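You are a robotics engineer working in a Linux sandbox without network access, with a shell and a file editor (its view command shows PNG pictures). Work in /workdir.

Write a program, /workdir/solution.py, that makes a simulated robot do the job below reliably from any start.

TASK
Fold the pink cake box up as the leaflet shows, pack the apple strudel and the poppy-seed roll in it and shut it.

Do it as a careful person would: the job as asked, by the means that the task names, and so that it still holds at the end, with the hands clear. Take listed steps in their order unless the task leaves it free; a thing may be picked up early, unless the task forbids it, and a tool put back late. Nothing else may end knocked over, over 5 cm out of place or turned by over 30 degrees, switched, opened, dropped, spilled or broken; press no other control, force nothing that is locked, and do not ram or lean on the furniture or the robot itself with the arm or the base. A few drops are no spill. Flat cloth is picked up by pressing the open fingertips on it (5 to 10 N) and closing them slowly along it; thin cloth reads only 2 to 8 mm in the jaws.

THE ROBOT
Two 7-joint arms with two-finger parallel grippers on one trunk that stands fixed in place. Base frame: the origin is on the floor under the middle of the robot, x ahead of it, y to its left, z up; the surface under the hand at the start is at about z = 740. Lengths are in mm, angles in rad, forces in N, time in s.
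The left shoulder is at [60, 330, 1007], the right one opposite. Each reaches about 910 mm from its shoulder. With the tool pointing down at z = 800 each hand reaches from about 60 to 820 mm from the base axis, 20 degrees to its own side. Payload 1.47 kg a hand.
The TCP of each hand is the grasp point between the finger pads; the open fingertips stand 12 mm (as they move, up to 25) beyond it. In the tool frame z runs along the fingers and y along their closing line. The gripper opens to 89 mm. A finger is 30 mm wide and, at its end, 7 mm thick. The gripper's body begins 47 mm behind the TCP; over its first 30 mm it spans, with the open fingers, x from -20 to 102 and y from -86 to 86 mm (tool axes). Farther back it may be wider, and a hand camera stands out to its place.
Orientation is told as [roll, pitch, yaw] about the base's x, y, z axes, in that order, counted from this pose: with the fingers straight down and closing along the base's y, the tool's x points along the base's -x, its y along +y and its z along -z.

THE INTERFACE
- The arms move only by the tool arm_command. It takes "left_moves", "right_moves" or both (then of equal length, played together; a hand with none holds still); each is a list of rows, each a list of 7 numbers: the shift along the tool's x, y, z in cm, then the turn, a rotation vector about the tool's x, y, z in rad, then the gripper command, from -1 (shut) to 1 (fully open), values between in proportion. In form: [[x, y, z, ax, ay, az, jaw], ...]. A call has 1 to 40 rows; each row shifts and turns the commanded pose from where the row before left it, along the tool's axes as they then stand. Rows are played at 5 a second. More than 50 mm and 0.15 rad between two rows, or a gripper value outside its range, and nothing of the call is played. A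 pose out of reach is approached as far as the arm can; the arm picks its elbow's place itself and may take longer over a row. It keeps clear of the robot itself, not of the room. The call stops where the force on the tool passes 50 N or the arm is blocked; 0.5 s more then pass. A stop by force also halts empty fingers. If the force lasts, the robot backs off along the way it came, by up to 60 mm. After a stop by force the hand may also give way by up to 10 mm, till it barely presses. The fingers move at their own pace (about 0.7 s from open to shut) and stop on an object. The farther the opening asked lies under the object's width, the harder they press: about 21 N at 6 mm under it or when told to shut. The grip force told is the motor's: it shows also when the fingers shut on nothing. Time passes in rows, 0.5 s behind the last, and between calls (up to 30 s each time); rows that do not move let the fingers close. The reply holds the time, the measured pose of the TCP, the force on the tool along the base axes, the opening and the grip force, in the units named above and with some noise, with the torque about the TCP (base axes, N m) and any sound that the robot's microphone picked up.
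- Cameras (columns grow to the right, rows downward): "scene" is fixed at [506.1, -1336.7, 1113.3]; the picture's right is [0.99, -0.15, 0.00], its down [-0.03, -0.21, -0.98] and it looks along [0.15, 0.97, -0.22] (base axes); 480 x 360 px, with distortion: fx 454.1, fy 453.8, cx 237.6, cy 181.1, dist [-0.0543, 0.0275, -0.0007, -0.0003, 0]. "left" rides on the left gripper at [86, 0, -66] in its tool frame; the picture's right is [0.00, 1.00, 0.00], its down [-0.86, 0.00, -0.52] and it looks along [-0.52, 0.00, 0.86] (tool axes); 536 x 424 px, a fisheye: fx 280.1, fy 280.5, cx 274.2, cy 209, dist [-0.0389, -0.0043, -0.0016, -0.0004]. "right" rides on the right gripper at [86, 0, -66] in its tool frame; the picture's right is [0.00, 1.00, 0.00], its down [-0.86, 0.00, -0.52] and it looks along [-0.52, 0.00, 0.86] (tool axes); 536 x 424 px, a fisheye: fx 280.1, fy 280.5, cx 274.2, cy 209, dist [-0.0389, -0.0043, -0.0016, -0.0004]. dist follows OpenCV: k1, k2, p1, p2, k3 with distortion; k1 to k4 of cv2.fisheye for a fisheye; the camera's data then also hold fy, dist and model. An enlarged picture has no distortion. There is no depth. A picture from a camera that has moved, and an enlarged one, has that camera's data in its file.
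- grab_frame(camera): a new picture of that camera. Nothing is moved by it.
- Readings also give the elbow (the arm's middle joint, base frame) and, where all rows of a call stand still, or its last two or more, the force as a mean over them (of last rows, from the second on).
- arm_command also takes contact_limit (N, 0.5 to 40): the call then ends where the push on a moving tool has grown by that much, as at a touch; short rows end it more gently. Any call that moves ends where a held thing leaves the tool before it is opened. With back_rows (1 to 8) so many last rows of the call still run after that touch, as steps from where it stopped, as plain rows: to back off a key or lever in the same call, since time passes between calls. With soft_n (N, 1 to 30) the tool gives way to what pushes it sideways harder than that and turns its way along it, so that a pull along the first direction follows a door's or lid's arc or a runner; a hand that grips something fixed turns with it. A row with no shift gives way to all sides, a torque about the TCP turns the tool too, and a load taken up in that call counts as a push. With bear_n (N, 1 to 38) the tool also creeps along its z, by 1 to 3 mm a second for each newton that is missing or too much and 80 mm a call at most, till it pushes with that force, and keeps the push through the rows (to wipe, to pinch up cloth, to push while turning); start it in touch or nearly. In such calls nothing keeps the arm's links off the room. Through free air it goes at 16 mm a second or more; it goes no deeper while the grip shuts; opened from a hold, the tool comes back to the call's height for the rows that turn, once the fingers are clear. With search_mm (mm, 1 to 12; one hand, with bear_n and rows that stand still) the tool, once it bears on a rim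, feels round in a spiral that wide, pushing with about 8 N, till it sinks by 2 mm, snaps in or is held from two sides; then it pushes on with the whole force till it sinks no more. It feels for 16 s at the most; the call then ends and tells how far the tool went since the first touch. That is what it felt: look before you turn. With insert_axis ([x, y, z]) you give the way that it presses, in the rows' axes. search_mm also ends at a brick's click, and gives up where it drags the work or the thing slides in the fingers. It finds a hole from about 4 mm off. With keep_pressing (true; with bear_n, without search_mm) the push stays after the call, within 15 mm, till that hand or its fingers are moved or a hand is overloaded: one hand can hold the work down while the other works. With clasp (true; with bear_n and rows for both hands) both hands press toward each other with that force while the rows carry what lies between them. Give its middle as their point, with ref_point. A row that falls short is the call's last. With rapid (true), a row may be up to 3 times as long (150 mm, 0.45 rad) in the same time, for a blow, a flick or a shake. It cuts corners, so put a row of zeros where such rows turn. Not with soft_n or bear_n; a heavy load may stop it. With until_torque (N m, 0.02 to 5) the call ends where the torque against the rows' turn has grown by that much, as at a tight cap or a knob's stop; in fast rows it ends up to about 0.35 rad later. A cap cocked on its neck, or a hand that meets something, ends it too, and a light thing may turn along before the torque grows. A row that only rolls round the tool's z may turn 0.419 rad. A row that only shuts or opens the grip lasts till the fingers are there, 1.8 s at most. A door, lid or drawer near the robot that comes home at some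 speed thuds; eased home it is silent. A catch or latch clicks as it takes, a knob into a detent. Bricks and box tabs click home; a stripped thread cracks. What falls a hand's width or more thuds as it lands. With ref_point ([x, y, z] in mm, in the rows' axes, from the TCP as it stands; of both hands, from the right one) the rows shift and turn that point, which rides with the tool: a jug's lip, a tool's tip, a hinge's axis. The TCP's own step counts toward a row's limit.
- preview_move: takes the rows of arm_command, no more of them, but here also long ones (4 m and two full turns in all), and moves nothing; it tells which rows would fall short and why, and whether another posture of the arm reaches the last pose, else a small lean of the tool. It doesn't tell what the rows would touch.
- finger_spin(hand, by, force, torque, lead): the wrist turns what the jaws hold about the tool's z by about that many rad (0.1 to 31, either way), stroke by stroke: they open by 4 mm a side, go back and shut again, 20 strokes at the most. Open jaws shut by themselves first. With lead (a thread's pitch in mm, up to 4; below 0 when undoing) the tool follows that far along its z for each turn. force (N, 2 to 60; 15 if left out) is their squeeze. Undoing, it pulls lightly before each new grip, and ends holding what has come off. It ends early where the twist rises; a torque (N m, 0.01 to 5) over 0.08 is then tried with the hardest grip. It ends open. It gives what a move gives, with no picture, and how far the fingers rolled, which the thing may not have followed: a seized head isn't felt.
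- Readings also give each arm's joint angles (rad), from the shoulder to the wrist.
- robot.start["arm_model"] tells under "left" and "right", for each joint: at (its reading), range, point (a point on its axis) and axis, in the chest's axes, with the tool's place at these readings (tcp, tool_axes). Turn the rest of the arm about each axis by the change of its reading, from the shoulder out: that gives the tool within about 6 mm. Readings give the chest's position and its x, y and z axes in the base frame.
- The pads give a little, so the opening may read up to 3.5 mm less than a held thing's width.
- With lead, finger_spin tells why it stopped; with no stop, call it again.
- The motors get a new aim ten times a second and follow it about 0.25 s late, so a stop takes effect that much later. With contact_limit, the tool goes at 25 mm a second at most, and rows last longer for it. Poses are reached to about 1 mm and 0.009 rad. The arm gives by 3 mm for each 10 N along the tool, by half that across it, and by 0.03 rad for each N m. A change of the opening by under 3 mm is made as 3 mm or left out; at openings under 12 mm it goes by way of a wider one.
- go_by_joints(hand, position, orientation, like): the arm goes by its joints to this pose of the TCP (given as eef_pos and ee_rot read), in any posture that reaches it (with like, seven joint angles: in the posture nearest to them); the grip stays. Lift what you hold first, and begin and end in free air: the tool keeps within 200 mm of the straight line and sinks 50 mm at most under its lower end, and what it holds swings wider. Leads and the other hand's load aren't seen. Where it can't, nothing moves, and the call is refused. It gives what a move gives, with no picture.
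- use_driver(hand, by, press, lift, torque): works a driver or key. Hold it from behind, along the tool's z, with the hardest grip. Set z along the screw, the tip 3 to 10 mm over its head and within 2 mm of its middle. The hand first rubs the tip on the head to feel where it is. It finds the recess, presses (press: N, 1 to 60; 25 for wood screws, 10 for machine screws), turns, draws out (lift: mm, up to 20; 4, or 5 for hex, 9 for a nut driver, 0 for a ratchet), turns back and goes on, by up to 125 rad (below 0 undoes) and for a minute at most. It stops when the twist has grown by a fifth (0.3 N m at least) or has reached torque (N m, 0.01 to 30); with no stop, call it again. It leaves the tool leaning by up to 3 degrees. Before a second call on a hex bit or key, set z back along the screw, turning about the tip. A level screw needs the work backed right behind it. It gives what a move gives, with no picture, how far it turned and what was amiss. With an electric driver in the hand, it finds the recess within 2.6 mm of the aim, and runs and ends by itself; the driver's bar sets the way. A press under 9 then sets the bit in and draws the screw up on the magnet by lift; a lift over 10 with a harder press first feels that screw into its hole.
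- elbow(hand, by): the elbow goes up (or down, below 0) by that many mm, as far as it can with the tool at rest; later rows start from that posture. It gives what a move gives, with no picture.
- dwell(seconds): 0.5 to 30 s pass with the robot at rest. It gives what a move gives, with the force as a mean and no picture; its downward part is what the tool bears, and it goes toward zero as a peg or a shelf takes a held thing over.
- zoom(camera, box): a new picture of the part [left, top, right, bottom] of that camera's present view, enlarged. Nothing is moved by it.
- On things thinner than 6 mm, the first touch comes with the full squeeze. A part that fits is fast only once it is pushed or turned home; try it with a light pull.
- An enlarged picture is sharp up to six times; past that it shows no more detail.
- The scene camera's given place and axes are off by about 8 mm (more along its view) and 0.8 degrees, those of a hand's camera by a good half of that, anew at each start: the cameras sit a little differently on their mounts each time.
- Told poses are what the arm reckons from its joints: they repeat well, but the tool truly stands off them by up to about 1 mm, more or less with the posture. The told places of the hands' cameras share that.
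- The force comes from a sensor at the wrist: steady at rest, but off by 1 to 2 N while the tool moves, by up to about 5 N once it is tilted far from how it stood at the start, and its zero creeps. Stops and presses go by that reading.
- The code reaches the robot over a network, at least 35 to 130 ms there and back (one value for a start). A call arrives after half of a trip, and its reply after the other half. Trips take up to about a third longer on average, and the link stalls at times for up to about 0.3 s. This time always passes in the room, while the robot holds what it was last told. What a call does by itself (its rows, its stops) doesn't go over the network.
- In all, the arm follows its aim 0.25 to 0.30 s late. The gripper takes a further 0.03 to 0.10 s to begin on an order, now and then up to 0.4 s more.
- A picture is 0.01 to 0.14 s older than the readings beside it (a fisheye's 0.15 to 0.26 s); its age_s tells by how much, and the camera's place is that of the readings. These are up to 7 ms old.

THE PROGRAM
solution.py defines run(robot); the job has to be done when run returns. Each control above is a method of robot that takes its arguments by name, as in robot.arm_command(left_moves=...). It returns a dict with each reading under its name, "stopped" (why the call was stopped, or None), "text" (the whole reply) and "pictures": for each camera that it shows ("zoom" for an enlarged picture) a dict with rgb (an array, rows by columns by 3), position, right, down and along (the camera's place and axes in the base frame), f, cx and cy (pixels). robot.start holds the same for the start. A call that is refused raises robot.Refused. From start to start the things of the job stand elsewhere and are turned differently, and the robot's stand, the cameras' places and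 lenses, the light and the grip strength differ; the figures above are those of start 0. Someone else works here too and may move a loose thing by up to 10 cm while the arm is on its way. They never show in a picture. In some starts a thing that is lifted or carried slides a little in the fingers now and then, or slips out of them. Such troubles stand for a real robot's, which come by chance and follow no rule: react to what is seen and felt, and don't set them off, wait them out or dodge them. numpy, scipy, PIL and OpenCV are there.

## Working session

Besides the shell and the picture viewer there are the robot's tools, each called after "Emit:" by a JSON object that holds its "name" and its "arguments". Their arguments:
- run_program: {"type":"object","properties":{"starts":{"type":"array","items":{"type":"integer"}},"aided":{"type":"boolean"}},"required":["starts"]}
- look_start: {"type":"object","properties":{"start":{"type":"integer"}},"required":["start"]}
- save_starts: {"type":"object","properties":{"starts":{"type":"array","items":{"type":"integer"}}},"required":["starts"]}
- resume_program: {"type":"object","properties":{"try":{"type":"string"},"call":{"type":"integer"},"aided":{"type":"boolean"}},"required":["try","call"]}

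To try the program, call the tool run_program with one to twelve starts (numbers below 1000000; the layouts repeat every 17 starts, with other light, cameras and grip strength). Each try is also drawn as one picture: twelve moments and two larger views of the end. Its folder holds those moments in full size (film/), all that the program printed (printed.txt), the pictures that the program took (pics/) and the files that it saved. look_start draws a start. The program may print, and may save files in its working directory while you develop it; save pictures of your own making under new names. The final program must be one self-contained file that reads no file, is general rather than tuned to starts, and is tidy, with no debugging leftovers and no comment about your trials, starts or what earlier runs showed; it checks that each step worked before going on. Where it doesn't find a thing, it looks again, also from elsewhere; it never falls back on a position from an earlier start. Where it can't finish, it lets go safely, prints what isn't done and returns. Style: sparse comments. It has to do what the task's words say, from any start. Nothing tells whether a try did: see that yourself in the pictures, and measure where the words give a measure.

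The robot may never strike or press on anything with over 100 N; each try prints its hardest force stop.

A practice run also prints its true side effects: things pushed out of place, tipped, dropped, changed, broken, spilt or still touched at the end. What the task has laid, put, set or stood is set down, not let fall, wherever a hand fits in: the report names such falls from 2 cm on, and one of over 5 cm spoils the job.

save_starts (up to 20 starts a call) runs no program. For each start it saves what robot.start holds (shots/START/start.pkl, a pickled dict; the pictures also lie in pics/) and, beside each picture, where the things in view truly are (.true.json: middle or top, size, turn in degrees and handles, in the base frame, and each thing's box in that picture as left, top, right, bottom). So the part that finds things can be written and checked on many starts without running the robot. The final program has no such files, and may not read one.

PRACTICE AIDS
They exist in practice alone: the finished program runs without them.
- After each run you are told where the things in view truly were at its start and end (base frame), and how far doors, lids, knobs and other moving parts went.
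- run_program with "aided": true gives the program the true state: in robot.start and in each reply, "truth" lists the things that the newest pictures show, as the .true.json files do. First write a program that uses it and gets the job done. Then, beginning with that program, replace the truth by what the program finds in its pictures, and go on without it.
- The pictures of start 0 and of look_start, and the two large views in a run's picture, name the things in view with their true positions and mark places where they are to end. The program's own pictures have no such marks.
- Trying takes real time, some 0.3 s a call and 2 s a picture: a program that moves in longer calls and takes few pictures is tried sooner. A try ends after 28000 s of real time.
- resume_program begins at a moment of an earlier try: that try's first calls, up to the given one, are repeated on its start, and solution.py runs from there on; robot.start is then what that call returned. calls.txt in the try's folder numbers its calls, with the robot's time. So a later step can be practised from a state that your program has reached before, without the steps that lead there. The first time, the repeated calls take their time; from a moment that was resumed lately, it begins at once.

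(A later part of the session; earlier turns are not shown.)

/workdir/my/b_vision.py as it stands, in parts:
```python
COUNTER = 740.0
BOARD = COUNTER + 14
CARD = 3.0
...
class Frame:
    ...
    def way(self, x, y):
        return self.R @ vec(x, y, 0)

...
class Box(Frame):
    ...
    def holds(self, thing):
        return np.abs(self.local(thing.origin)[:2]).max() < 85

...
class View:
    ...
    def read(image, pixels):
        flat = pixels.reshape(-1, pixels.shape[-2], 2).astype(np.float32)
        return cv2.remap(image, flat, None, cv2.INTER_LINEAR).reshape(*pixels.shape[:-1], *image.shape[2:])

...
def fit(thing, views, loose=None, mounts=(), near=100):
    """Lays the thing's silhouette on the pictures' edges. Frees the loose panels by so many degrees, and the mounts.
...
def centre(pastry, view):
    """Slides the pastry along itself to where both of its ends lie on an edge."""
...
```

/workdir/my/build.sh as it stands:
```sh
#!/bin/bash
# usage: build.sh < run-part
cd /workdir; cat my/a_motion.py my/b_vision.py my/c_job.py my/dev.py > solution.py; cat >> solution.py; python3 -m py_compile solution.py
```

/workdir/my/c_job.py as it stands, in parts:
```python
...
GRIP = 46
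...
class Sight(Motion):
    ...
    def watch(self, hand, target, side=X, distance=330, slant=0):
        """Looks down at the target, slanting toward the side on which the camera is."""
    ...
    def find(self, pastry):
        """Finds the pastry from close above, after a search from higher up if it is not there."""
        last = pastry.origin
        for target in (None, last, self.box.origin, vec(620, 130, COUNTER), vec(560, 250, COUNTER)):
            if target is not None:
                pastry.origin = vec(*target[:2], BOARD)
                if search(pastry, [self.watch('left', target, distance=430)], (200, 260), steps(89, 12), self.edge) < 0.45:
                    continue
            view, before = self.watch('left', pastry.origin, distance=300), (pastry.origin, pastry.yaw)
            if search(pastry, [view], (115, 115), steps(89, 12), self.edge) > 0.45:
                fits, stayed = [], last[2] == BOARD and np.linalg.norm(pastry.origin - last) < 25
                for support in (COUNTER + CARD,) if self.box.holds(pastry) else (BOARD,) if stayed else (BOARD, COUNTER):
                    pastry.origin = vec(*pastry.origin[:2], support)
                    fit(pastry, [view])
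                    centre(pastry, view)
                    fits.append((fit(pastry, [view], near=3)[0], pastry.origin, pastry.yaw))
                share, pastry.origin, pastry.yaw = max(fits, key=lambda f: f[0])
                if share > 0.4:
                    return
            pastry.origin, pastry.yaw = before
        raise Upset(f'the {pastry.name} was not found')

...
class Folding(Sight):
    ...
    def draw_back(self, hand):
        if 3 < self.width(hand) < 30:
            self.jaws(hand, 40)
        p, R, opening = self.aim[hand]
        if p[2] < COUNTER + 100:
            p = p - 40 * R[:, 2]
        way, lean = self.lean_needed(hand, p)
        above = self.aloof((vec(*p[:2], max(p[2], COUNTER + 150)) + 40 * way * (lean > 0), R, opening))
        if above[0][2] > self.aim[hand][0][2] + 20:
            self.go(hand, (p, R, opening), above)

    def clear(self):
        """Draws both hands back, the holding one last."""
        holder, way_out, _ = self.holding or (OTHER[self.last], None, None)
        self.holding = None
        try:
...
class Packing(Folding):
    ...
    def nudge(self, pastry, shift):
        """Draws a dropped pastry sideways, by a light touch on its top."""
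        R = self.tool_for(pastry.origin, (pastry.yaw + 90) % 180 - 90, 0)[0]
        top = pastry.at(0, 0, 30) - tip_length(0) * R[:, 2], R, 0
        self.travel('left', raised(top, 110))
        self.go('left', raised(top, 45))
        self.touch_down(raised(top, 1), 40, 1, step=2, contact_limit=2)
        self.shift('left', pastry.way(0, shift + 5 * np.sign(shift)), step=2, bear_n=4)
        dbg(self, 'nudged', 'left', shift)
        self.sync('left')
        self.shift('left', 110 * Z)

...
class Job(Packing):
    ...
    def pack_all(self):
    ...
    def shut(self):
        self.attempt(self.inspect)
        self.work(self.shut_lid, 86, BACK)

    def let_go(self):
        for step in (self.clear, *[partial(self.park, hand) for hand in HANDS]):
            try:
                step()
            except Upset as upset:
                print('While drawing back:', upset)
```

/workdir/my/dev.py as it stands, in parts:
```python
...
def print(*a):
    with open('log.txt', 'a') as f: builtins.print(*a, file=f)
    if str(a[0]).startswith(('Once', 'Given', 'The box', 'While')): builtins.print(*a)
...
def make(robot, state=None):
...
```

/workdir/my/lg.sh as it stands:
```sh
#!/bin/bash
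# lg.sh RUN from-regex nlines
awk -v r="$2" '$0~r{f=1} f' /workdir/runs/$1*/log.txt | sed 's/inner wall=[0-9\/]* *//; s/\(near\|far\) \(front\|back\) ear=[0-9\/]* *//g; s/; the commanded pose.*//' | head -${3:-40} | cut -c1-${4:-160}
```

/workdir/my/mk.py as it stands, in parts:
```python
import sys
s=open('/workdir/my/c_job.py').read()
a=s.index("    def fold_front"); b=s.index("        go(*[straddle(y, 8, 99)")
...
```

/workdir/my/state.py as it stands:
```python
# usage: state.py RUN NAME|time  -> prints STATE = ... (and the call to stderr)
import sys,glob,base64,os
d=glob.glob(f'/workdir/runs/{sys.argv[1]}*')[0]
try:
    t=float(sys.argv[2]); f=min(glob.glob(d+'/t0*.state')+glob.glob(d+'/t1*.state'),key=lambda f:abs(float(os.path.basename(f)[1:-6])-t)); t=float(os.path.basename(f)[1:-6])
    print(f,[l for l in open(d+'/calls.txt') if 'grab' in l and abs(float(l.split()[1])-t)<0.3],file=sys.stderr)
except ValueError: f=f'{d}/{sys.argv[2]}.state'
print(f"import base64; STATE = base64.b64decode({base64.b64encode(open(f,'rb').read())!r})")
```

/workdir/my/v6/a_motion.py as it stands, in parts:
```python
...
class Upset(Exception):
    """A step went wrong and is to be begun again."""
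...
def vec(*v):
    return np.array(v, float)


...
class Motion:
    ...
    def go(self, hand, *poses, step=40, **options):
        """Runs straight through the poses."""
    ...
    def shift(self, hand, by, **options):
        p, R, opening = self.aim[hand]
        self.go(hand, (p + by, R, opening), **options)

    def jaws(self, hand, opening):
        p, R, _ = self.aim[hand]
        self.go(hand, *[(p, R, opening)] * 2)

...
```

Emit:
{"name": "resume_program", "arguments": {"try": "090_start11", "call": 759, "aided": true}}

```text
start 11: the program ran to its end; ended at 1945 s after 274 calls; force stops 0; side effects: none; picture: runs/091_start11/film.png
truly, at the start (base frame, mm): pink cake box middle [560.0, -107.0, 741.0], turned 157.0 degrees; apple strudel middle [594.0, 257.0, 769.0], turned 1.0 degrees; pink cake box inside top [560.0, -109.0, 743.0], turned 157.0 degrees; poppy-seed roll middle [678.0, 259.0, 769.0], turned 1.0 degrees; cooling board middle [636.0, 258.0, 747.0], turned 1.0 degrees; pink cake box inner wall middle [628.0, 54.0, 741.0], turned to 0.0 degrees (shut 90.0, open 0.0); pink cake box right front ear middle [501.0, 50.0, 741.0], turned to -0.0 degrees (shut 90.0, open 0.0); pink cake box wall top middle [618.0, 29.0, 741.0], turned to -0.0 degrees (shut 90.0, open 0.0); pink cake box front wall middle [607.0, 4.0, 741.0], turned to -0.0 degrees (shut 90.0, open 0.0); pink cake box right back ear middle [407.0, -174.0, 741.0], turned to 0.0 degrees (shut 90.0, open 0.0); pink cake box right side middle [454.0, -63.0, 741.0], turned to 0.0 degrees (shut 90.0, open 0.0); pink cake box right lid wing middle [370.0, -287.0, 741.0], turned to 0.0 degrees (shut 90.0, open 0.0); pink cake box back wall middle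 [514.0, -219.0, 741.0], turned to -0.0 degrees (shut 90.0, open 0.0); pink cake box left front ear middle [714.0, -39.0, 741.0], turned to -0.0 degrees (shut 90.0, open 0.0); pink cake box lid middle [469.0, -325.0, 741.0], turned to 0.0 degrees (shut 90.0, open 0.0); leaven crock middle [960.0, 350.0, 821.0], turned -90.0 degrees
truly, at the end (base frame, mm): pink cake box middle [536.0, -319.0, 741.0], turned 179.0 degrees; apple strudel middle [536.0, -367.0, 758.0], turned 88.0 degrees; pink cake box inside top [536.0, -321.0, 743.0], turned 179.0 degrees; poppy-seed roll middle [538.0, -291.0, 758.0], turned 88.0 degrees; pink cake box right lid wing middle [444.0, -529.0, 829.0], turned to 89.9 degrees (shut 90.0, open 0.0); pink cake box lid flap middle [529.0, -611.0, 874.0], turned to 78.5 degrees (shut 90.0, open 0.0); pink cake box lid middle [531.0, -537.0, 811.0], turned to -1.6 degrees (shut 90.0, open 0.0); pink cake box left lid wing middle [618.0, -533.0, 829.0], turned to 91.6 degrees (shut 90.0, open 0.0); pink cake box right back ear middle [470.0, -412.0, 765.0], turned to 88.1 degrees (shut 90.0, open 0.0); pink cake box back wall middle [533.0, -437.0, 754.0], turned to 30.8 degrees (shut 90.0, open 0.0); pink cake box right side middle [445.0, -317.0, 766.0], turned to 90.3 degrees (shut 90.0, open 0.0); pink cake box left back ear middle [599.0, -417.0, 766.0], turned to 84.3 degrees (shut 90.0, open 0.0); pink cake box left side middle [628.0, -322.0, 766.0], turned to 89.6 degrees (shut 90.0, open 0.0); pink cake box right front ear middle [476.0, -224.0, 765.0], turned to 89.6 degrees (shut 90.0, open 0.0); pink cake box wall top middle [539.0, -226.0, 789.0], turned to 90.8 degrees (shut 90.0, open 0.0); pink cake box inner wall middle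 [539.0, -230.0, 766.0], turned to 88.4 degrees (shut 90.0, open 0.0)
truly, parts that move: pink cake box inner wall turns from 90 (shut) to 0 (open) degrees: 0 at the start, 0 to 109.5 on the way, 88.4 at the end; pink cake box right front ear turns from 90 (shut) to 0 (open) degrees: -0 at the start, -70.9 to 164.4 on the way, 89.6 at the end; pink cake box wall top turns from 90 (shut) to 0 (open) degrees: -0 at the start, -0 to 97.9 on the way, 90.8 at the end; pink cake box front wall turns from 90 (shut) to 0 (open) degrees: -0 at the start, -0.1 to 90.8 on the way, 89.4 at the end; pink cake box right back ear turns from 90 (shut) to 0 (open) degrees: 0 at the start, -70.9 to 167.7 on the way, 88.1 at the end; pink cake box right side turns from 90 (shut) to 0 (open) degrees: 0 at the start, 0 to 158.5 on the way, 90.3 at the end; pink cake box right lid wing turns from 90 (shut) to 0 (open) degrees: 0 at the start, 0 to 154.5 on the way, 89.9 at the end; pink cake box back wall turns from 90 (shut) to 0 (open) degrees: -0 at the start, -0.2 to 90.5 on the way, 30.8 at the end
Once more: the poppy-seed roll does not lie in its place
Once more: the poppy-seed roll does not lie in its place
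Once more: the right hand fell short of a pose
Once more: the right hand fell short of a pose
Once more: the right hand fell short of a pose
Once more: the right hand fell short of a pose
Once more: the right hand fell short of a pose
Once more: the right hand fell short of a pose
Given up the lid does not stay folded
While drawing back: the right hand fell short of a pose
```

```bash
cd /workdir; my/lg.sh 091_start11 'pink' 70 125 | grep -v -E "pink  share=0.[0-4]"| awk '!s[$1 $2]++' | head -42
```

```text
    v1 pink  share=0.98 doubt=1.1 err=[-0.9  1.  -0.3] 
    v2 apple share=0.76 doubt=2.8 err=[-3.1 -2.8  0. ] -0
    v3 pink  share=0.98 doubt=1.1 err=[-0.9  1.1 -0.3] 
    v4 poppy share=0.62 doubt=2.1 err=[-5.  -2.5 14. ] -1
1499 nudged p=[ -9.8 155.5  50. ] e=[-0.3 -2.8 -5.4] F=[ 0.8 -2.3  3.5] w=0.0 28.0 Rlidwing=90 Rbear=88 Rside=90 lid=-2 wallt
    v5 pink  share=0.99 doubt=1.0 err=[-1.   1.  -0.2] 
    v6 poppy share=0.65 doubt=1.7 err=[-4.8 -1.8 14. ] -0
1528 nudged p=[ -9.3 157.8  50.3] e=[-0.1 -1.1 -5.1] F=[ 0.4 -1.9  2.9] w=0.0 14.0  |536 -320 -1
    v7 pink  share=1.00 doubt=1.1 err=[-0.6  1.  -0.3] 
    v8 poppy share=0.69 doubt=1.8 err=[-4.6 -1.4 14. ] -1
1556 nudged p=[ -9.1 157.8  51.1] e=[ 0.4 -0.2 -4.3] F=[ 0.  -1.6  2.5] w=0.0 8.0  |536 -320 -1
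    v9 pink  share=0.99 doubt=1.0 err=[-1.1  1.1 -0.3] 
    v10 poppy share=0.73 doubt=1.8 err=[-4.7 -1.9 14. ] -1
1585 nudged p=[ -8.4 158.1  51.3] e=[-0.4 -0.4 -4.1] F=[ 0.2 -1.1  2.2] w=0.0 6.0  |536 -320 -1
    v11 pink  share=1.00 doubt=1.0 err=[-0.8  1.2 -0.3] 
    v12 poppy share=0.82 doubt=1.9 err=[-5.5 -2.1 14. ] -1
1614 nudged p=[ -8.  158.5  51.4] e=[ 0.3 -0.7 -4. ] F=[-0.1 -1.1  2.9] w=0.0 6.0  |536 -320 -1
Once more: the poppy-seed roll does not lie in its place
    v13 pink  share=0.99 doubt=1.0 err=[-1.1  0.9 -0.3] 
    v14 poppy share=0.88 doubt=1.8 err=[-4.9 -1.8 14. ] -1
1642 nudged p=[ -7.1 158.7  51.6] e=[ 0.3 -0.2 -3.8] F=[ 0.4 -1.1  2.1] w=0.0 4.0  |536 -320 -1
    v15 pink  share=1.00 doubt=1.0 err=[-0.8  0.8 -0.3] 
    v16 poppy share=0.84 doubt=1.7 err=[-4.6 -1.2 14. ] -1
1671 nudged p=[ -7.2 157.4  51.4] e=[ 0.3 -0.1 -4. ] F=[ 0.3 -1.   2.4] w=0.0 2.0  |536 -320 -1
    v17 pink  share=1.00 doubt=1.0 err=[-1.1  1.  -0.3] 
    v18 poppy share=0.82 doubt=1.8 err=[-4.7 -0.9 14. ] -1
1700 nudged p=[ -7.4 156.8  51.6] e=[-0.  -0.9 -3.8] F=[ 0.1 -1.5  2.4] w=0.0 2.0  |536 -320 -1
    v19 pink  share=1.00 doubt=1.1 err=[-0.9  0.8 -0.3] 
    v20 poppy share=0.79 doubt=1.9 err=[-4.9 -1.7 14. ] -1
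1728 nudged p=[ -7.6 157.1  51.7] e=[ 0.1 -1.  -3.7] F=[-0.2 -1.   1.8] w=0.0 2.0  |536 -320 -1
    v21 pink  share=1.00 doubt=1.1 err=[-0.9  1.  -0.3] 
```

```bash
cd /workdir; python3 - <<'EOF'
s=open('/workdir/my/c_job.py').read()
def rep(a,b):
    global s
    assert s.count(a)==1,(a,s.count(a))
    s=s.replace(a,b)
old=s[s.index("                fits, stayed = [], last[2]"):s.index("                share, pastry.origin, pastry.yaw = max(fits")]
rep(old,'''                fits, views, supports = [], [view], [COUNTER + CARD if self.box.holds(pastry) else BOARD]
                if not self.box.holds(pastry) and np.linalg.norm(pastry.origin - last) > 25:
                    # It has left its place, and only a second view tells what it lies on now.
                    across = pastry.way(0, 1 if pastry.way(0, 1)[0] > 0 else -1)
                    views.append(self.watch('left', pastry.origin, across, 300, -20))
                    supports.append(COUNTER)
                for support in supports:
                    pastry.origin = vec(*pastry.origin[:2], support)
                    fit(pastry, views)
                    centre(pastry, view)
                    fits.append((fit(pastry, views, near=3)[0], pastry.origin, pastry.yaw))
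''')
rep("                if not self.box.holds(pastry) and np.linalg.norm(pastry.origin - last) > 25:",
    "                if not self.box.holds(pastry) and (last[2] != BOARD or np.linalg.norm(pastry.origin - last) > 25):")
rep('''        self.shift('left', pastry.way(0, shift + 5 * np.sign(shift)), step=2, bear_n=4)
''','''        touch = self.aim['left']
        self.go('left', *[touch] * 8, (touch[0] + pastry.way(0, shift + 8 * np.sign(shift)), R, 0), step=3, bear_n=4)
''')
rep('''            self.go(hand, (p, R, opening), above)
''','''            try:
                self.go(hand, (p, R, opening), above)
            except Upset:
                if self.aim[hand][0][2] < COUNTER + 110:
                    raise
''')
open('/workdir/my/c_job.py','w').write(s)
EOF
cat > my/drop.py <<'EOF'
def dropping(job, ys):
    pack, look, seen = job.pack, job.look, []
    def wrapped(pastry, y):
        if pastry.name in seen or ys[len(seen)] is None:
            if pastry.name not in seen: seen.append(pastry.name)
            return pack(pastry, y)
        def slip(hand):
            if job.aim['left'][2] != GRIP: return look(hand)
            job.jaws('left', 62); job.jaws('left', GRIP); seen.append(pastry.name)
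            raise Upset('-- DROPPED')
        job.look = slip
        try: pack(pastry, ys[len(seen)])
        finally: job.look = look
    job.pack = wrapped
def run(robot):
    job = make(robot, STATE); dropping(job, YS)
    try: job.pack_all(); job.shut()
    except Failed as f: print('Given up', f)
    job.let_go()
EOF
(python3 my/state.py 087_start0 594.6; echo "YS=(120,84)"; cat my/drop.py) | my/build.sh
```

```text
/workdir/runs/087_start0/t00594.6.state ['297 594.7 s grab_frame\n']
```

Emit:
{"name": "resume_program", "arguments": {"try": "087_start0", "call": 297, "aided": true}}

```text
start 0: the program ran to its end; ended at 955 s after 200 calls; force stops 0; side effects: cake strudel was dropped, not set down; picture: runs/092_start0/film.png
truly, at the start (base frame, mm): pink cake box middle [607.0, -113.0, 741.0], turned 175.0 degrees; apple strudel middle [800.0, 210.0, 769.0], turned -145.0 degrees; pink cake box inside top [607.0, -115.0, 743.0], turned 175.0 degrees; poppy-seed roll middle [731.0, 162.0, 769.0], turned -145.0 degrees; pink cake box right front ear middle [502.0, 18.0, 741.0], turned to -0.0 degrees (shut 90.0, open 0.0); pink cake box right back ear middle [482.0, -223.0, 741.0], turned to 0.0 degrees (shut 90.0, open 0.0); pink cake box right side middle [492.0, -104.0, 741.0], turned to 0.0 degrees (shut 90.0, open 0.0); pink cake box inner wall middle [622.0, 61.0, 741.0], turned to 0.0 degrees (shut 90.0, open 0.0); pink cake box right lid wing middle [481.0, -343.0, 741.0], turned to 0.0 degrees (shut 90.0, open 0.0); pink cake box wall top middle [619.0, 34.0, 741.0], turned to -0.0 degrees (shut 90.0, open 0.0); pink cake box front wall middle [617.0, 7.0, 741.0], turned to -0.0 degrees (shut 90.0, open 0.0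); pink cake box back wall middle [597.0, -234.0, 741.0], turned to -0.0 degrees (shut 90.0, open 0.0); pink cake box lid middle [587.0, -349.0, 741.0], turned to 0.0 degrees (shut 90.0, open 0.0); cooling board middle [765.0, 186.0, 747.0], turned -145.0 degrees; pink cake box left back ear middle [712.0, -243.0, 741.0], turned to 0.0 degrees (shut 90.0, open 0.0); pink cake box lid flap middle [578.0, -459.0, 741.0], turned to 0.0 degrees (shut 90.0, open 0.0)
truly, at the end (base frame, mm): pink cake box middle [514.0, -127.0, 741.0], turned 179.0 degrees; apple strudel middle [517.0, -95.0, 758.0], turned 89.0 degrees; pink cake box inside top [514.0, -129.0, 743.0], turned 179.0 degrees; poppy-seed roll middle [513.0, -171.0, 758.0], turned -92.0 degrees; pink cake box right back ear middle [447.0, -219.0, 766.0], turned to 89.4 degrees (shut 90.0, open 0.0); pink cake box back wall middle [511.0, -225.0, 766.0], turned to 87.5 degrees (shut 90.0, open 0.0)
truly, parts that move: pink cake box right front ear turns from 90 (shut) to 0 (open) degrees: -0 at the start, -68.3 to 163.4 on the way, 89.6 at the end; pink cake box right back ear turns from 90 (shut) to 0 (open) degrees: 0 at the start, -68.3 to 163.5 on the way, 89.4 at the end; pink cake box right side turns from 90 (shut) to 0 (open) degrees: 0 at the start, -0.1 to 157.7 on the way, 89.8 at the end; pink cake box inner wall turns from 90 (shut) to 0 (open) degrees: 0 at the start, 0 to 109.8 on the way, 86.1 at the end; pink cake box right lid wing turns from 90 (shut) to 0 (open) degrees: 0 at the start, -0.2 to 157.4 on the way, 91.3 at the end; pink cake box wall top turns from 90 (shut) to 0 (open) degrees: -0 at the start, -0 to 97.4 on the way, 93 at the end; pink cake box front wall turns from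 90 (shut) to 0 (open) degrees: -0 at the start, -0.1 to 90.9 on the way, 89.4 at the end; pink cake box back wall turns from 90 (shut) to 0 (open) degrees: -0 at the start, -0.1 to 90.6 on the way, 87.5 at the end
Once more: -- DROPPED
Once more: -- DROPPED
```

```bash
cd /workdir; my/lg.sh 092_start0 'pink' 150 112 | grep -v -E "pink  share|changed by as"| awk '!s[$1 $2 substr($3,1,9)]++' | head -50
```

```text
    v2 poppy share=0.84 doubt=2.0 err=[ 7.4 -9.6  0. ] -1
    v2 poppy share=0.90 doubt=1.5 err=[-0.1  1.3  0. ] -1
    v3 poppy share=0.90 doubt=1.0 err=[-0.6  1.7  0. ] -1
   grip 44.8 3.7 [-0.1  0.4  2.3]
   grip 45.6 0.1 [-0.3  0.1 -0.5]
Once more: -- DROPPED
    v6 poppy share=0.56 doubt=2.0 err=[12.8  1.9 14. ] -0
    v6 poppy share=0.86 doubt=1.4 err=[9.7 1.7 0. ] -1
679 nudged p=[  0.7 158.8  49.8] e=[-0.3 -1.6 -5.6] F=[-1.1 -1.4  3.1] w=0.0 28.0 Rlidwing=92 Rbear=84 lidflap=7
    v9 poppy share=0.53 doubt=1.5 err=[-3.6 -0.1 14. ] 0
    v9 poppy share=0.78 doubt=1.6 err=[0.2 1.3 0. ] 0
715 nudged p=[  1.1 161.   50.2] e=[ 0.1 -0.6 -5.2] F=[-0.8 -1.   3.1] w=0.0 2.0  |513 -128 -1
    v12 poppy share=0.43 doubt=1.7 err=[-3.3  1.  14. ] -1
    v12 poppy share=0.82 doubt=1.4 err=[0.5 1.5 0. ] -1
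    v13 poppy share=0.95 doubt=1.0 err=[-0.9  1.1  0. ] -1
   grip 47.2 2.6 [-0.5 -0.6  1.8]
758 in hand  1.0  |513 -128 -1
765 down p=[  0.5 -42.2  32.2] e=[ 0.2 -0.4  0.3] F=[-0.6  0.1 -1.7] w=46.7  |513 -128 -1
    v16 poppy share=0.92 doubt=1.6 err=[0.  1.1 0. ] -0
    v18 apple share=0.97 doubt=1.3 err=[-0.1  0.3  0. ] -1
    v19 apple share=0.77 doubt=1.1 err=[-0.1  1.   0. ] -1
   grip 47.2 2.4 [-0.7  0.1  2.1]
   grip 45.9 0.0 [-0.6  0.3 -0.2]
    v21 apple share=0.68 doubt=2.2 err=[-0.2  0.6  0. ] -1
884 lid up p=[  -0.3 -140.    89.9] e=[-0.3 -0.6 -1.2] F=[-0.5 -2.5  0.7] w=0.0 Rbear=89 lid=3 bwall=76 Lbear=89
886 wall up p=[  0.7 -81.7  95.6] e=[ 0.7 -1.3  0.8] F=[ 0.2 -4.7  1.3] w=0.0 lid=50 bwall=91 Lbear=91 |514 -123
888 lid down p=[  0.6 -74.   90.8] e=[ 0.6 -1.2  1.2] F=[-0.1 -4.5  1.9] w=0.0 lid=62 |514 -123 -1
893 forked p=[  0.5  87.2 122.8] e=[0.5 0.2 0.3] F=[ 0.2 -1.6 -0.3] w=36.5 lid=70 |514 -123 -1
897 backed p=[   0.2 -123.2   56.5] e=[ 0.2  0.  -0.6] F=[ 0.3 -1.6  0.4] w=0.0  |514 -123 -1
899 bent p=[  0.5  72.  112.1] e=[ 0.5 -0.2  0.4] F=[ 0.2 -0.9  0.1] w=36.7 lid=76 lidflap=103 bwall=85 Lbear=89
901 tucked p=[ 0.5 79.2 86. ] e=[ 0.5 -0.3 -0.1] F=[ 0.9 -2.3 -0.7] w=36.5 lid=83 lidflap=106 bwall=87 |514 -127
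903 free p=[ 0.2 95.9 84.1] e=[0.2 0.2 0.1] F=[-0.1 -0.5 -0.2] w=35.6 lid=86 lidflap=93 bwall=90 |513 -127 -1
926 pressed p=[-0.3 96.9 64.2] e=[ 0.5 -0.7  1.4] F=[-0.9 -1.4  3.1] w=35.9 lid=93 lidflap=86 |514 -127 -1
928 released p=[ 0.1 94.5 84.8] e=[ 0.1 -0.  -0.5] F=[-0.2 -0.6 -0.5] w=35.6 bwall=88 |514 -127 -1
928 unbacked p=[   0.4 -138.2   56.6] e=[ 0.4  0.  -0.5] F=[ 0.2 -2.   0.1] w=0.0  |514 -127 -1
```

```bash
cd /workdir; ls; ls my; cat my/final.sh; cat my/build.sh; wc -l my/*.py; cat my/d_run.py
```

```text
__pycache__
my
pics
runs
shots
solution.py
start0
a_motion.py
all_left_0.png
all_left_1.png
all_right_0.png
all_right_1.png
all_scene_0.png
all_scene_1.png
b_vision.py
blank.png
build.sh
c_job.py
c_job_old.py
c_job_v2.py
c_job_v3.py
c_job_v4.py
cam.py
cz.py
d_run.py
data.py
dev.py
drop.py
ds.py
final.sh
full.py
geo.py
kin.py
lay.py
leaf.png
lg.sh
lib0.py
lib0_old.py
m.png
m2.png
mk.py
mont.py
r1.py
shove.py
shovebuild.sh
solution_v4.py
solution_v5.py
state.py
sum.sh
t1.py
t10.py
t11.pkl
t11.py
t12.py
t13.py
t14.py
t15.py
t16.py
t17.py
t18.py
t2.py
t3.py
t4.py
t5.py
t6.py
t7.py
t8.py
t9.py
v5
v6
vis.py
x.py
#!/bin/bash
cd /workdir
cat my/a_motion.py my/b_vision.py my/c_job.py my/d_run.py | grep -v -E "^\s*dbg\(|print\('   " > solution.py
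python3 -m py_compile solution.py && python3 -m pyflakes solution.py 2>/dev/null; grep -n -E "dbg|truth|open\(" solution.py; wc solution.py
#!/bin/bash
# usage: build.sh < run-part
cd /workdir; cat my/a_motion.py my/b_vision.py my/c_job.py my/dev.py > solution.py; cat >> solution.py; python3 -m py_compile solution.py
   228 my/a_motion.py
   337 my/b_vision.py
   825 my/c_job.py
   164 my/c_job_old.py
   294 my/c_job_v2.py
   654 my/c_job_v3.py
   711 my/c_job_v4.py
    22 my/cam.py
    33 my/cz.py
    17 my/d_run.py
     8 my/data.py
    95 my/dev.py
    19 my/drop.py
    23 my/ds.py
     8 my/full.py
    18 my/geo.py
    35 my/kin.py
    27 my/lay.py
   140 my/lib0.py
   140 my/lib0_old.py
    11 my/mk.py
    13 my/mont.py
    29 my/r1.py
    21 my/shove.py
  1240 my/solution_v4.py
  1251 my/solution_v5.py
     8 my/state.py
    18 my/t1.py
    21 my/t10.py
    40 my/t11.py
    13 my/t12.py
    38 my/t13.py
    23 my/t14.py
     7 my/t15.py
    28 my/t16.py
    14 my/t17.py
    11 my/t18.py
    26 my/t2.py
    27 my/t3.py
     6 my/t4.py
    24 my/t5.py
    11 my/t6.py
    11 my/t7.py
    21 my/t8.py
    11 my/t9.py
    38 my/vis.py
    56 my/x.py
  6815 total


def run(robot):
    job = Job(robot)
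    to_do = [('finding the blank and sliding it into reach', partial(job.attempt, job.lay_out)),
             ('folding the sides, the ears and the front wall', job.fold_tray),
             ('folding the back wall, the wings and the flap', job.fold_lid),
             ('packing the pastries', job.pack_all),
             ('shutting the lid', job.shut)]
    try:
        while to_do:
            to_do[0][1]()
            to_do.pop(0)
        print('The box is folded, packed and shut.')
    except Failed as failure:
        print(f'Given up, as {failure}. Not done:', '; '.join(name for name, _ in to_do))
    job.let_go()
```

```bash
cd /workdir; cat my/a_motion.py
```

```text
import copy
import re
from functools import partial

import cv2
import numpy as np
from scipy import ndimage
from scipy.optimize import least_squares
from scipy.spatial.transform import Rotation as Rot

X, Y, Z = np.eye(3)
DOWN = np.diag([-1.0, 1.0, -1.0])
HANDS = ('left', 'right')
OTHER = {'left': 'right', 'right': 'left'}
JOINT_GIVE = np.array([0.2, 0.7, 2.0, 1.0, 5.7, 3.6, 0.0]) * 1e-6


class Upset(Exception):
    """A step went wrong and is to be begun again."""


class Failed(Exception):
    """The job cannot be finished."""


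def vec(*v):
    return np.array(v, float)


def unit(v):
    return v / np.linalg.norm(v)


def sin(deg):
    return np.sin(np.radians(deg))


def cos(deg):
    return np.cos(np.radians(deg))


def turn(axis, deg):
    return Rot.from_rotvec(np.radians(deg) * unit(axis)).as_matrix()


def upright(camera_side):
    """Tool axes with the fingers down and the camera on the given side."""
    x = unit(camera_side * vec(1, 1, 0))
    return np.array([x, np.cross(-Z, x), -Z]).T


def leaning(R, toward, deg):
    return turn(np.cross(Z, toward), deg) @ R


def raised(pose, by):
    return pose[0] + by * Z, pose[1], pose[2]


def tip_length(width):
    """How far the fingertips stand beyond the TCP at this opening."""
    return np.sqrt(55.0 ** 2 - (width / 2 - 9) ** 2) - 29.9


def tip_corner(R, way):
    """From the TCP to that corner of the shut fingers' end which leads along the way."""
    return R @ (vec(15, 7, 0) * np.clip(R.T @ way * 20, -1, 1) + vec(0, 0, tip_length(0)))


def cut_into_rows(start, poses, step):
    """The way from the start through the poses in short steps: as poses, and as rows for the robot."""
    (p, R, width), way, rows = start, [], []
    for target, tool, opening in poses:
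        spin = Rot.from_matrix(R.T @ tool).as_rotvec()
        n = int(np.ceil(max(np.linalg.norm(target - p) / step, np.linalg.norm(spin) / 0.13, 1e-9)))
        for i in range(1, n + 1):
            jaw = width + (opening - width) * i / n
            rows.append([float(v) for v in (*(R.T @ (target - p) / n / 10), *(spin / n), np.clip(jaw / 44.5 - 1, -1, 1))])
            R = R @ Rot.from_rotvec(spin / n).as_matrix()
            way.append((p + (target - p) * i / n, R, jaw))
        p, R, width = way[-1] = target, tool, opening
    return way, rows


class Arm:
    """Kinematics of one arm, to ask for postures that are far from the joints' ends."""

    def __init__(self, model, chest):
        self.zero = np.array(model['at'])
        self.points = np.array(model['point']) + chest
        self.axes = np.array([unit(np.array(a, float)) for a in model['axis']])
        self.tcp = np.array(model['tcp']) + chest
        self.tool = Rot.from_matrix(np.array(model['tool_axes']).T).as_matrix()
        self.shoulder = self.points[0]

    def forward(self, q):
        R, t, points, axes = np.eye(3), np.zeros(3), [], []
        for point, axis, angle in zip(self.points, self.axes, q - self.zero):
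            points.append(R @ point + t)
            axes.append(R @ axis)
            E = cv2.Rodrigues(axis * angle)[0]
            t, R = t + R @ (point - E @ point), R @ E
        return R @ self.tcp + t, R @ self.tool, np.array(points), np.array(axes)

    def posture(self, p, R):
        wrist = p - 247 * R[:, 2] - self.shoulder
        heading, sign = np.arctan2(wrist[1], wrist[0]), np.sign(self.axes[0, 2])
        roll = (heading - np.arctan2(R[1, 0], R[0, 0]) + np.pi) % (2 * np.pi) - np.pi
        q = vec(sign * heading, 0.3, 0, 1.5, 0, 1.2, sign * roll)
        for i in range(50):
            at, tool, points, axes = self.forward(q)
            error = np.r_[(p - at) / 300, cv2.Rodrigues(R @ tool.T)[0].ravel()]
            J = np.vstack([np.cross(axes, at - points).T / 300, axes.T])
            inverse = J.T @ np.linalg.inv(J @ J.T + 1e-4 * np.eye(6))
            step = inverse @ error
            if i < 38:
                step -= (np.eye(7) - inverse @ J) @ (q * vec(0, 0, 0.4, 0, 0.2, 0, 0))
            q += step * min(1, 0.4 / (np.abs(step).max() + 1e-9))
        return q


class Motion:
    """Moves the hands through poses (position, tool axes, opening) given in the base frame."""

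    def __init__(self, robot):
        self.robot, self.now = robot, robot.start
        chest = np.array(robot.start['chest position'], float)
        self.arm = {h: Arm(robot.start['arm_model'][h], chest) for h in HANDS}
        self.aim = {h: (*self.pose(h), min(self.width(h), 89)) for h in HANDS}
        self.last, self.parked, self.clicks = 'left', set(), 0

    def note(self, reply):
        if 'left_eef_pos' in reply:
            self.now = reply
        self.clicks += sum(line.count('click') for line in reply['text'].splitlines() if line.startswith('heard'))
        return reply

    def call(self, control, **arguments):
        try:
            return self.note(getattr(self.robot, control)(**arguments))
        except self.robot.Refused as refusal:
            raise Upset(str(refusal))

    def pose(self, hand):
        R = Rot.from_euler('xyz', self.now[hand + '_ee_rot']).as_matrix() @ DOWN
        return np.array(self.now[hand + '_eef_pos'], float), R

    def width(self, hand):
        return self.now[hand + '_gripper_width']

    def force(self, hand):
        return np.array(self.now[hand + '_ft_force'], float)

    def sync(self, hand):
        self.aim[hand] = (*self.pose(hand), self.aim[hand][2])

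    def against(self, hand, pose, force):
        """What to ask for, so that the arm stands at the pose while the force bears on the fingertips."""
        p, R, opening = pose
        at, _, points, axes = self.arm[hand].forward(np.array(self.now[hand + '_joint angles']))
        J = np.vstack([np.cross(axes, at - points).T, axes.T])
        give = J @ (JOINT_GIVE * (J.T @ np.r_[force, np.cross(24 * R[:, 2], force)]))
        shift = give[:3] + 0.06 * force + 0.3 * R[:, 2] * (R[:, 2] @ force)
        return p - shift, Rot.from_rotvec(-give[3:]).as_matrix() @ R, opening

    def go(self, hand, *poses, step=40, **options):
        """Runs straight through the poses."""
        self.last = hand
        self.parked.discard(hand)
        for _ in range(20):
            way, rows = cut_into_rows(self.aim[hand], poses, step)
            reply = self.call('arm_command', **{hand + '_moves': rows[:40]}, **options)
            stop = reply['stopped'] or ''
            done = int(re.search(r'row (\d+)', stop)[1]) - 1 if 'left the tool' in stop else min(len(rows), 40)
            self.aim[hand] = target = way[min(done, len(way) - 1, 39)]
            if stop or 'approached as far as' in reply['text']:
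                for halted in HANDS if 'is now the measured one' in stop else [hand]:
                    self.sync(halted)
                if 'left the tool' in stop:
                    self.carry_on(hand)
                elif stop or np.linalg.norm(self.aim[hand][0] - target[0]) > 12:
                    raise Upset(stop or f'the {hand} hand fell short of a pose')
            poses = way[done:]
            if not poses:
                return
        raise Upset(f'the {hand} hand is stopped again and again')

    def carry_on(self, hand):
        """Called where the robot tells that something has left the fingers, as card that they only brush does."""

    def shift(self, hand, by, **options):
        p, R, opening = self.aim[hand]
        self.go(hand, (p + by, R, opening), **options)

    def jaws(self, hand, opening):
        p, R, _ = self.aim[hand]
        self.go(hand, *[(p, R, opening)] * 2)

    def travel(self, hand, pose):
        """Goes through free air to the pose, in a fresh posture."""
        p, R, opening = pose
        self.parked.discard(hand)
        self.call('go_by_joints', hand=hand, position=p.tolist(), like=self.arm[hand].posture(p, R).tolist(),
                  orientation=Rot.from_matrix(R @ DOWN).as_euler('xyz').tolist())
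        if self.now['stopped']:
            self.sync(hand)
            raise Upset(self.now['stopped'])
        self.aim[hand] = p, R, self.aim[hand][2]
        if abs(opening - self.aim[hand][2]) > 1:
            self.jaws(hand, opening)

    def park(self, hand):
        if hand not in self.parked:
            self.travel(hand, (vec(400, 380 if hand == 'left' else -540, 1030), upright(X), self.aim[hand][2]))
            self.parked.add(hand)

    def lean_needed(self, hand, point, upright_reach=680):
        """The way to the shoulder, and by how much the tool must lean that way to reach the point."""
        way = (self.arm[hand].shoulder - point) * vec(1, 1, 0)
        return unit(way), float(np.degrees(np.arcsin(np.clip((np.linalg.norm(way) - upright_reach) / 271, 0, 0.82))))

    def lean_along(self, hand, point, way, least=0):
        """By how much the tool must lean along the way to reach the point."""
        offset = (point - self.arm[hand].shoulder) * vec(1, 1, 0)
        return next((a for a in range(least, 40) if np.linalg.norm(offset + 271 * sin(a) * way) < 660), 40)

    def wait(self, seconds):
        self.call('dwell', seconds=seconds)
```

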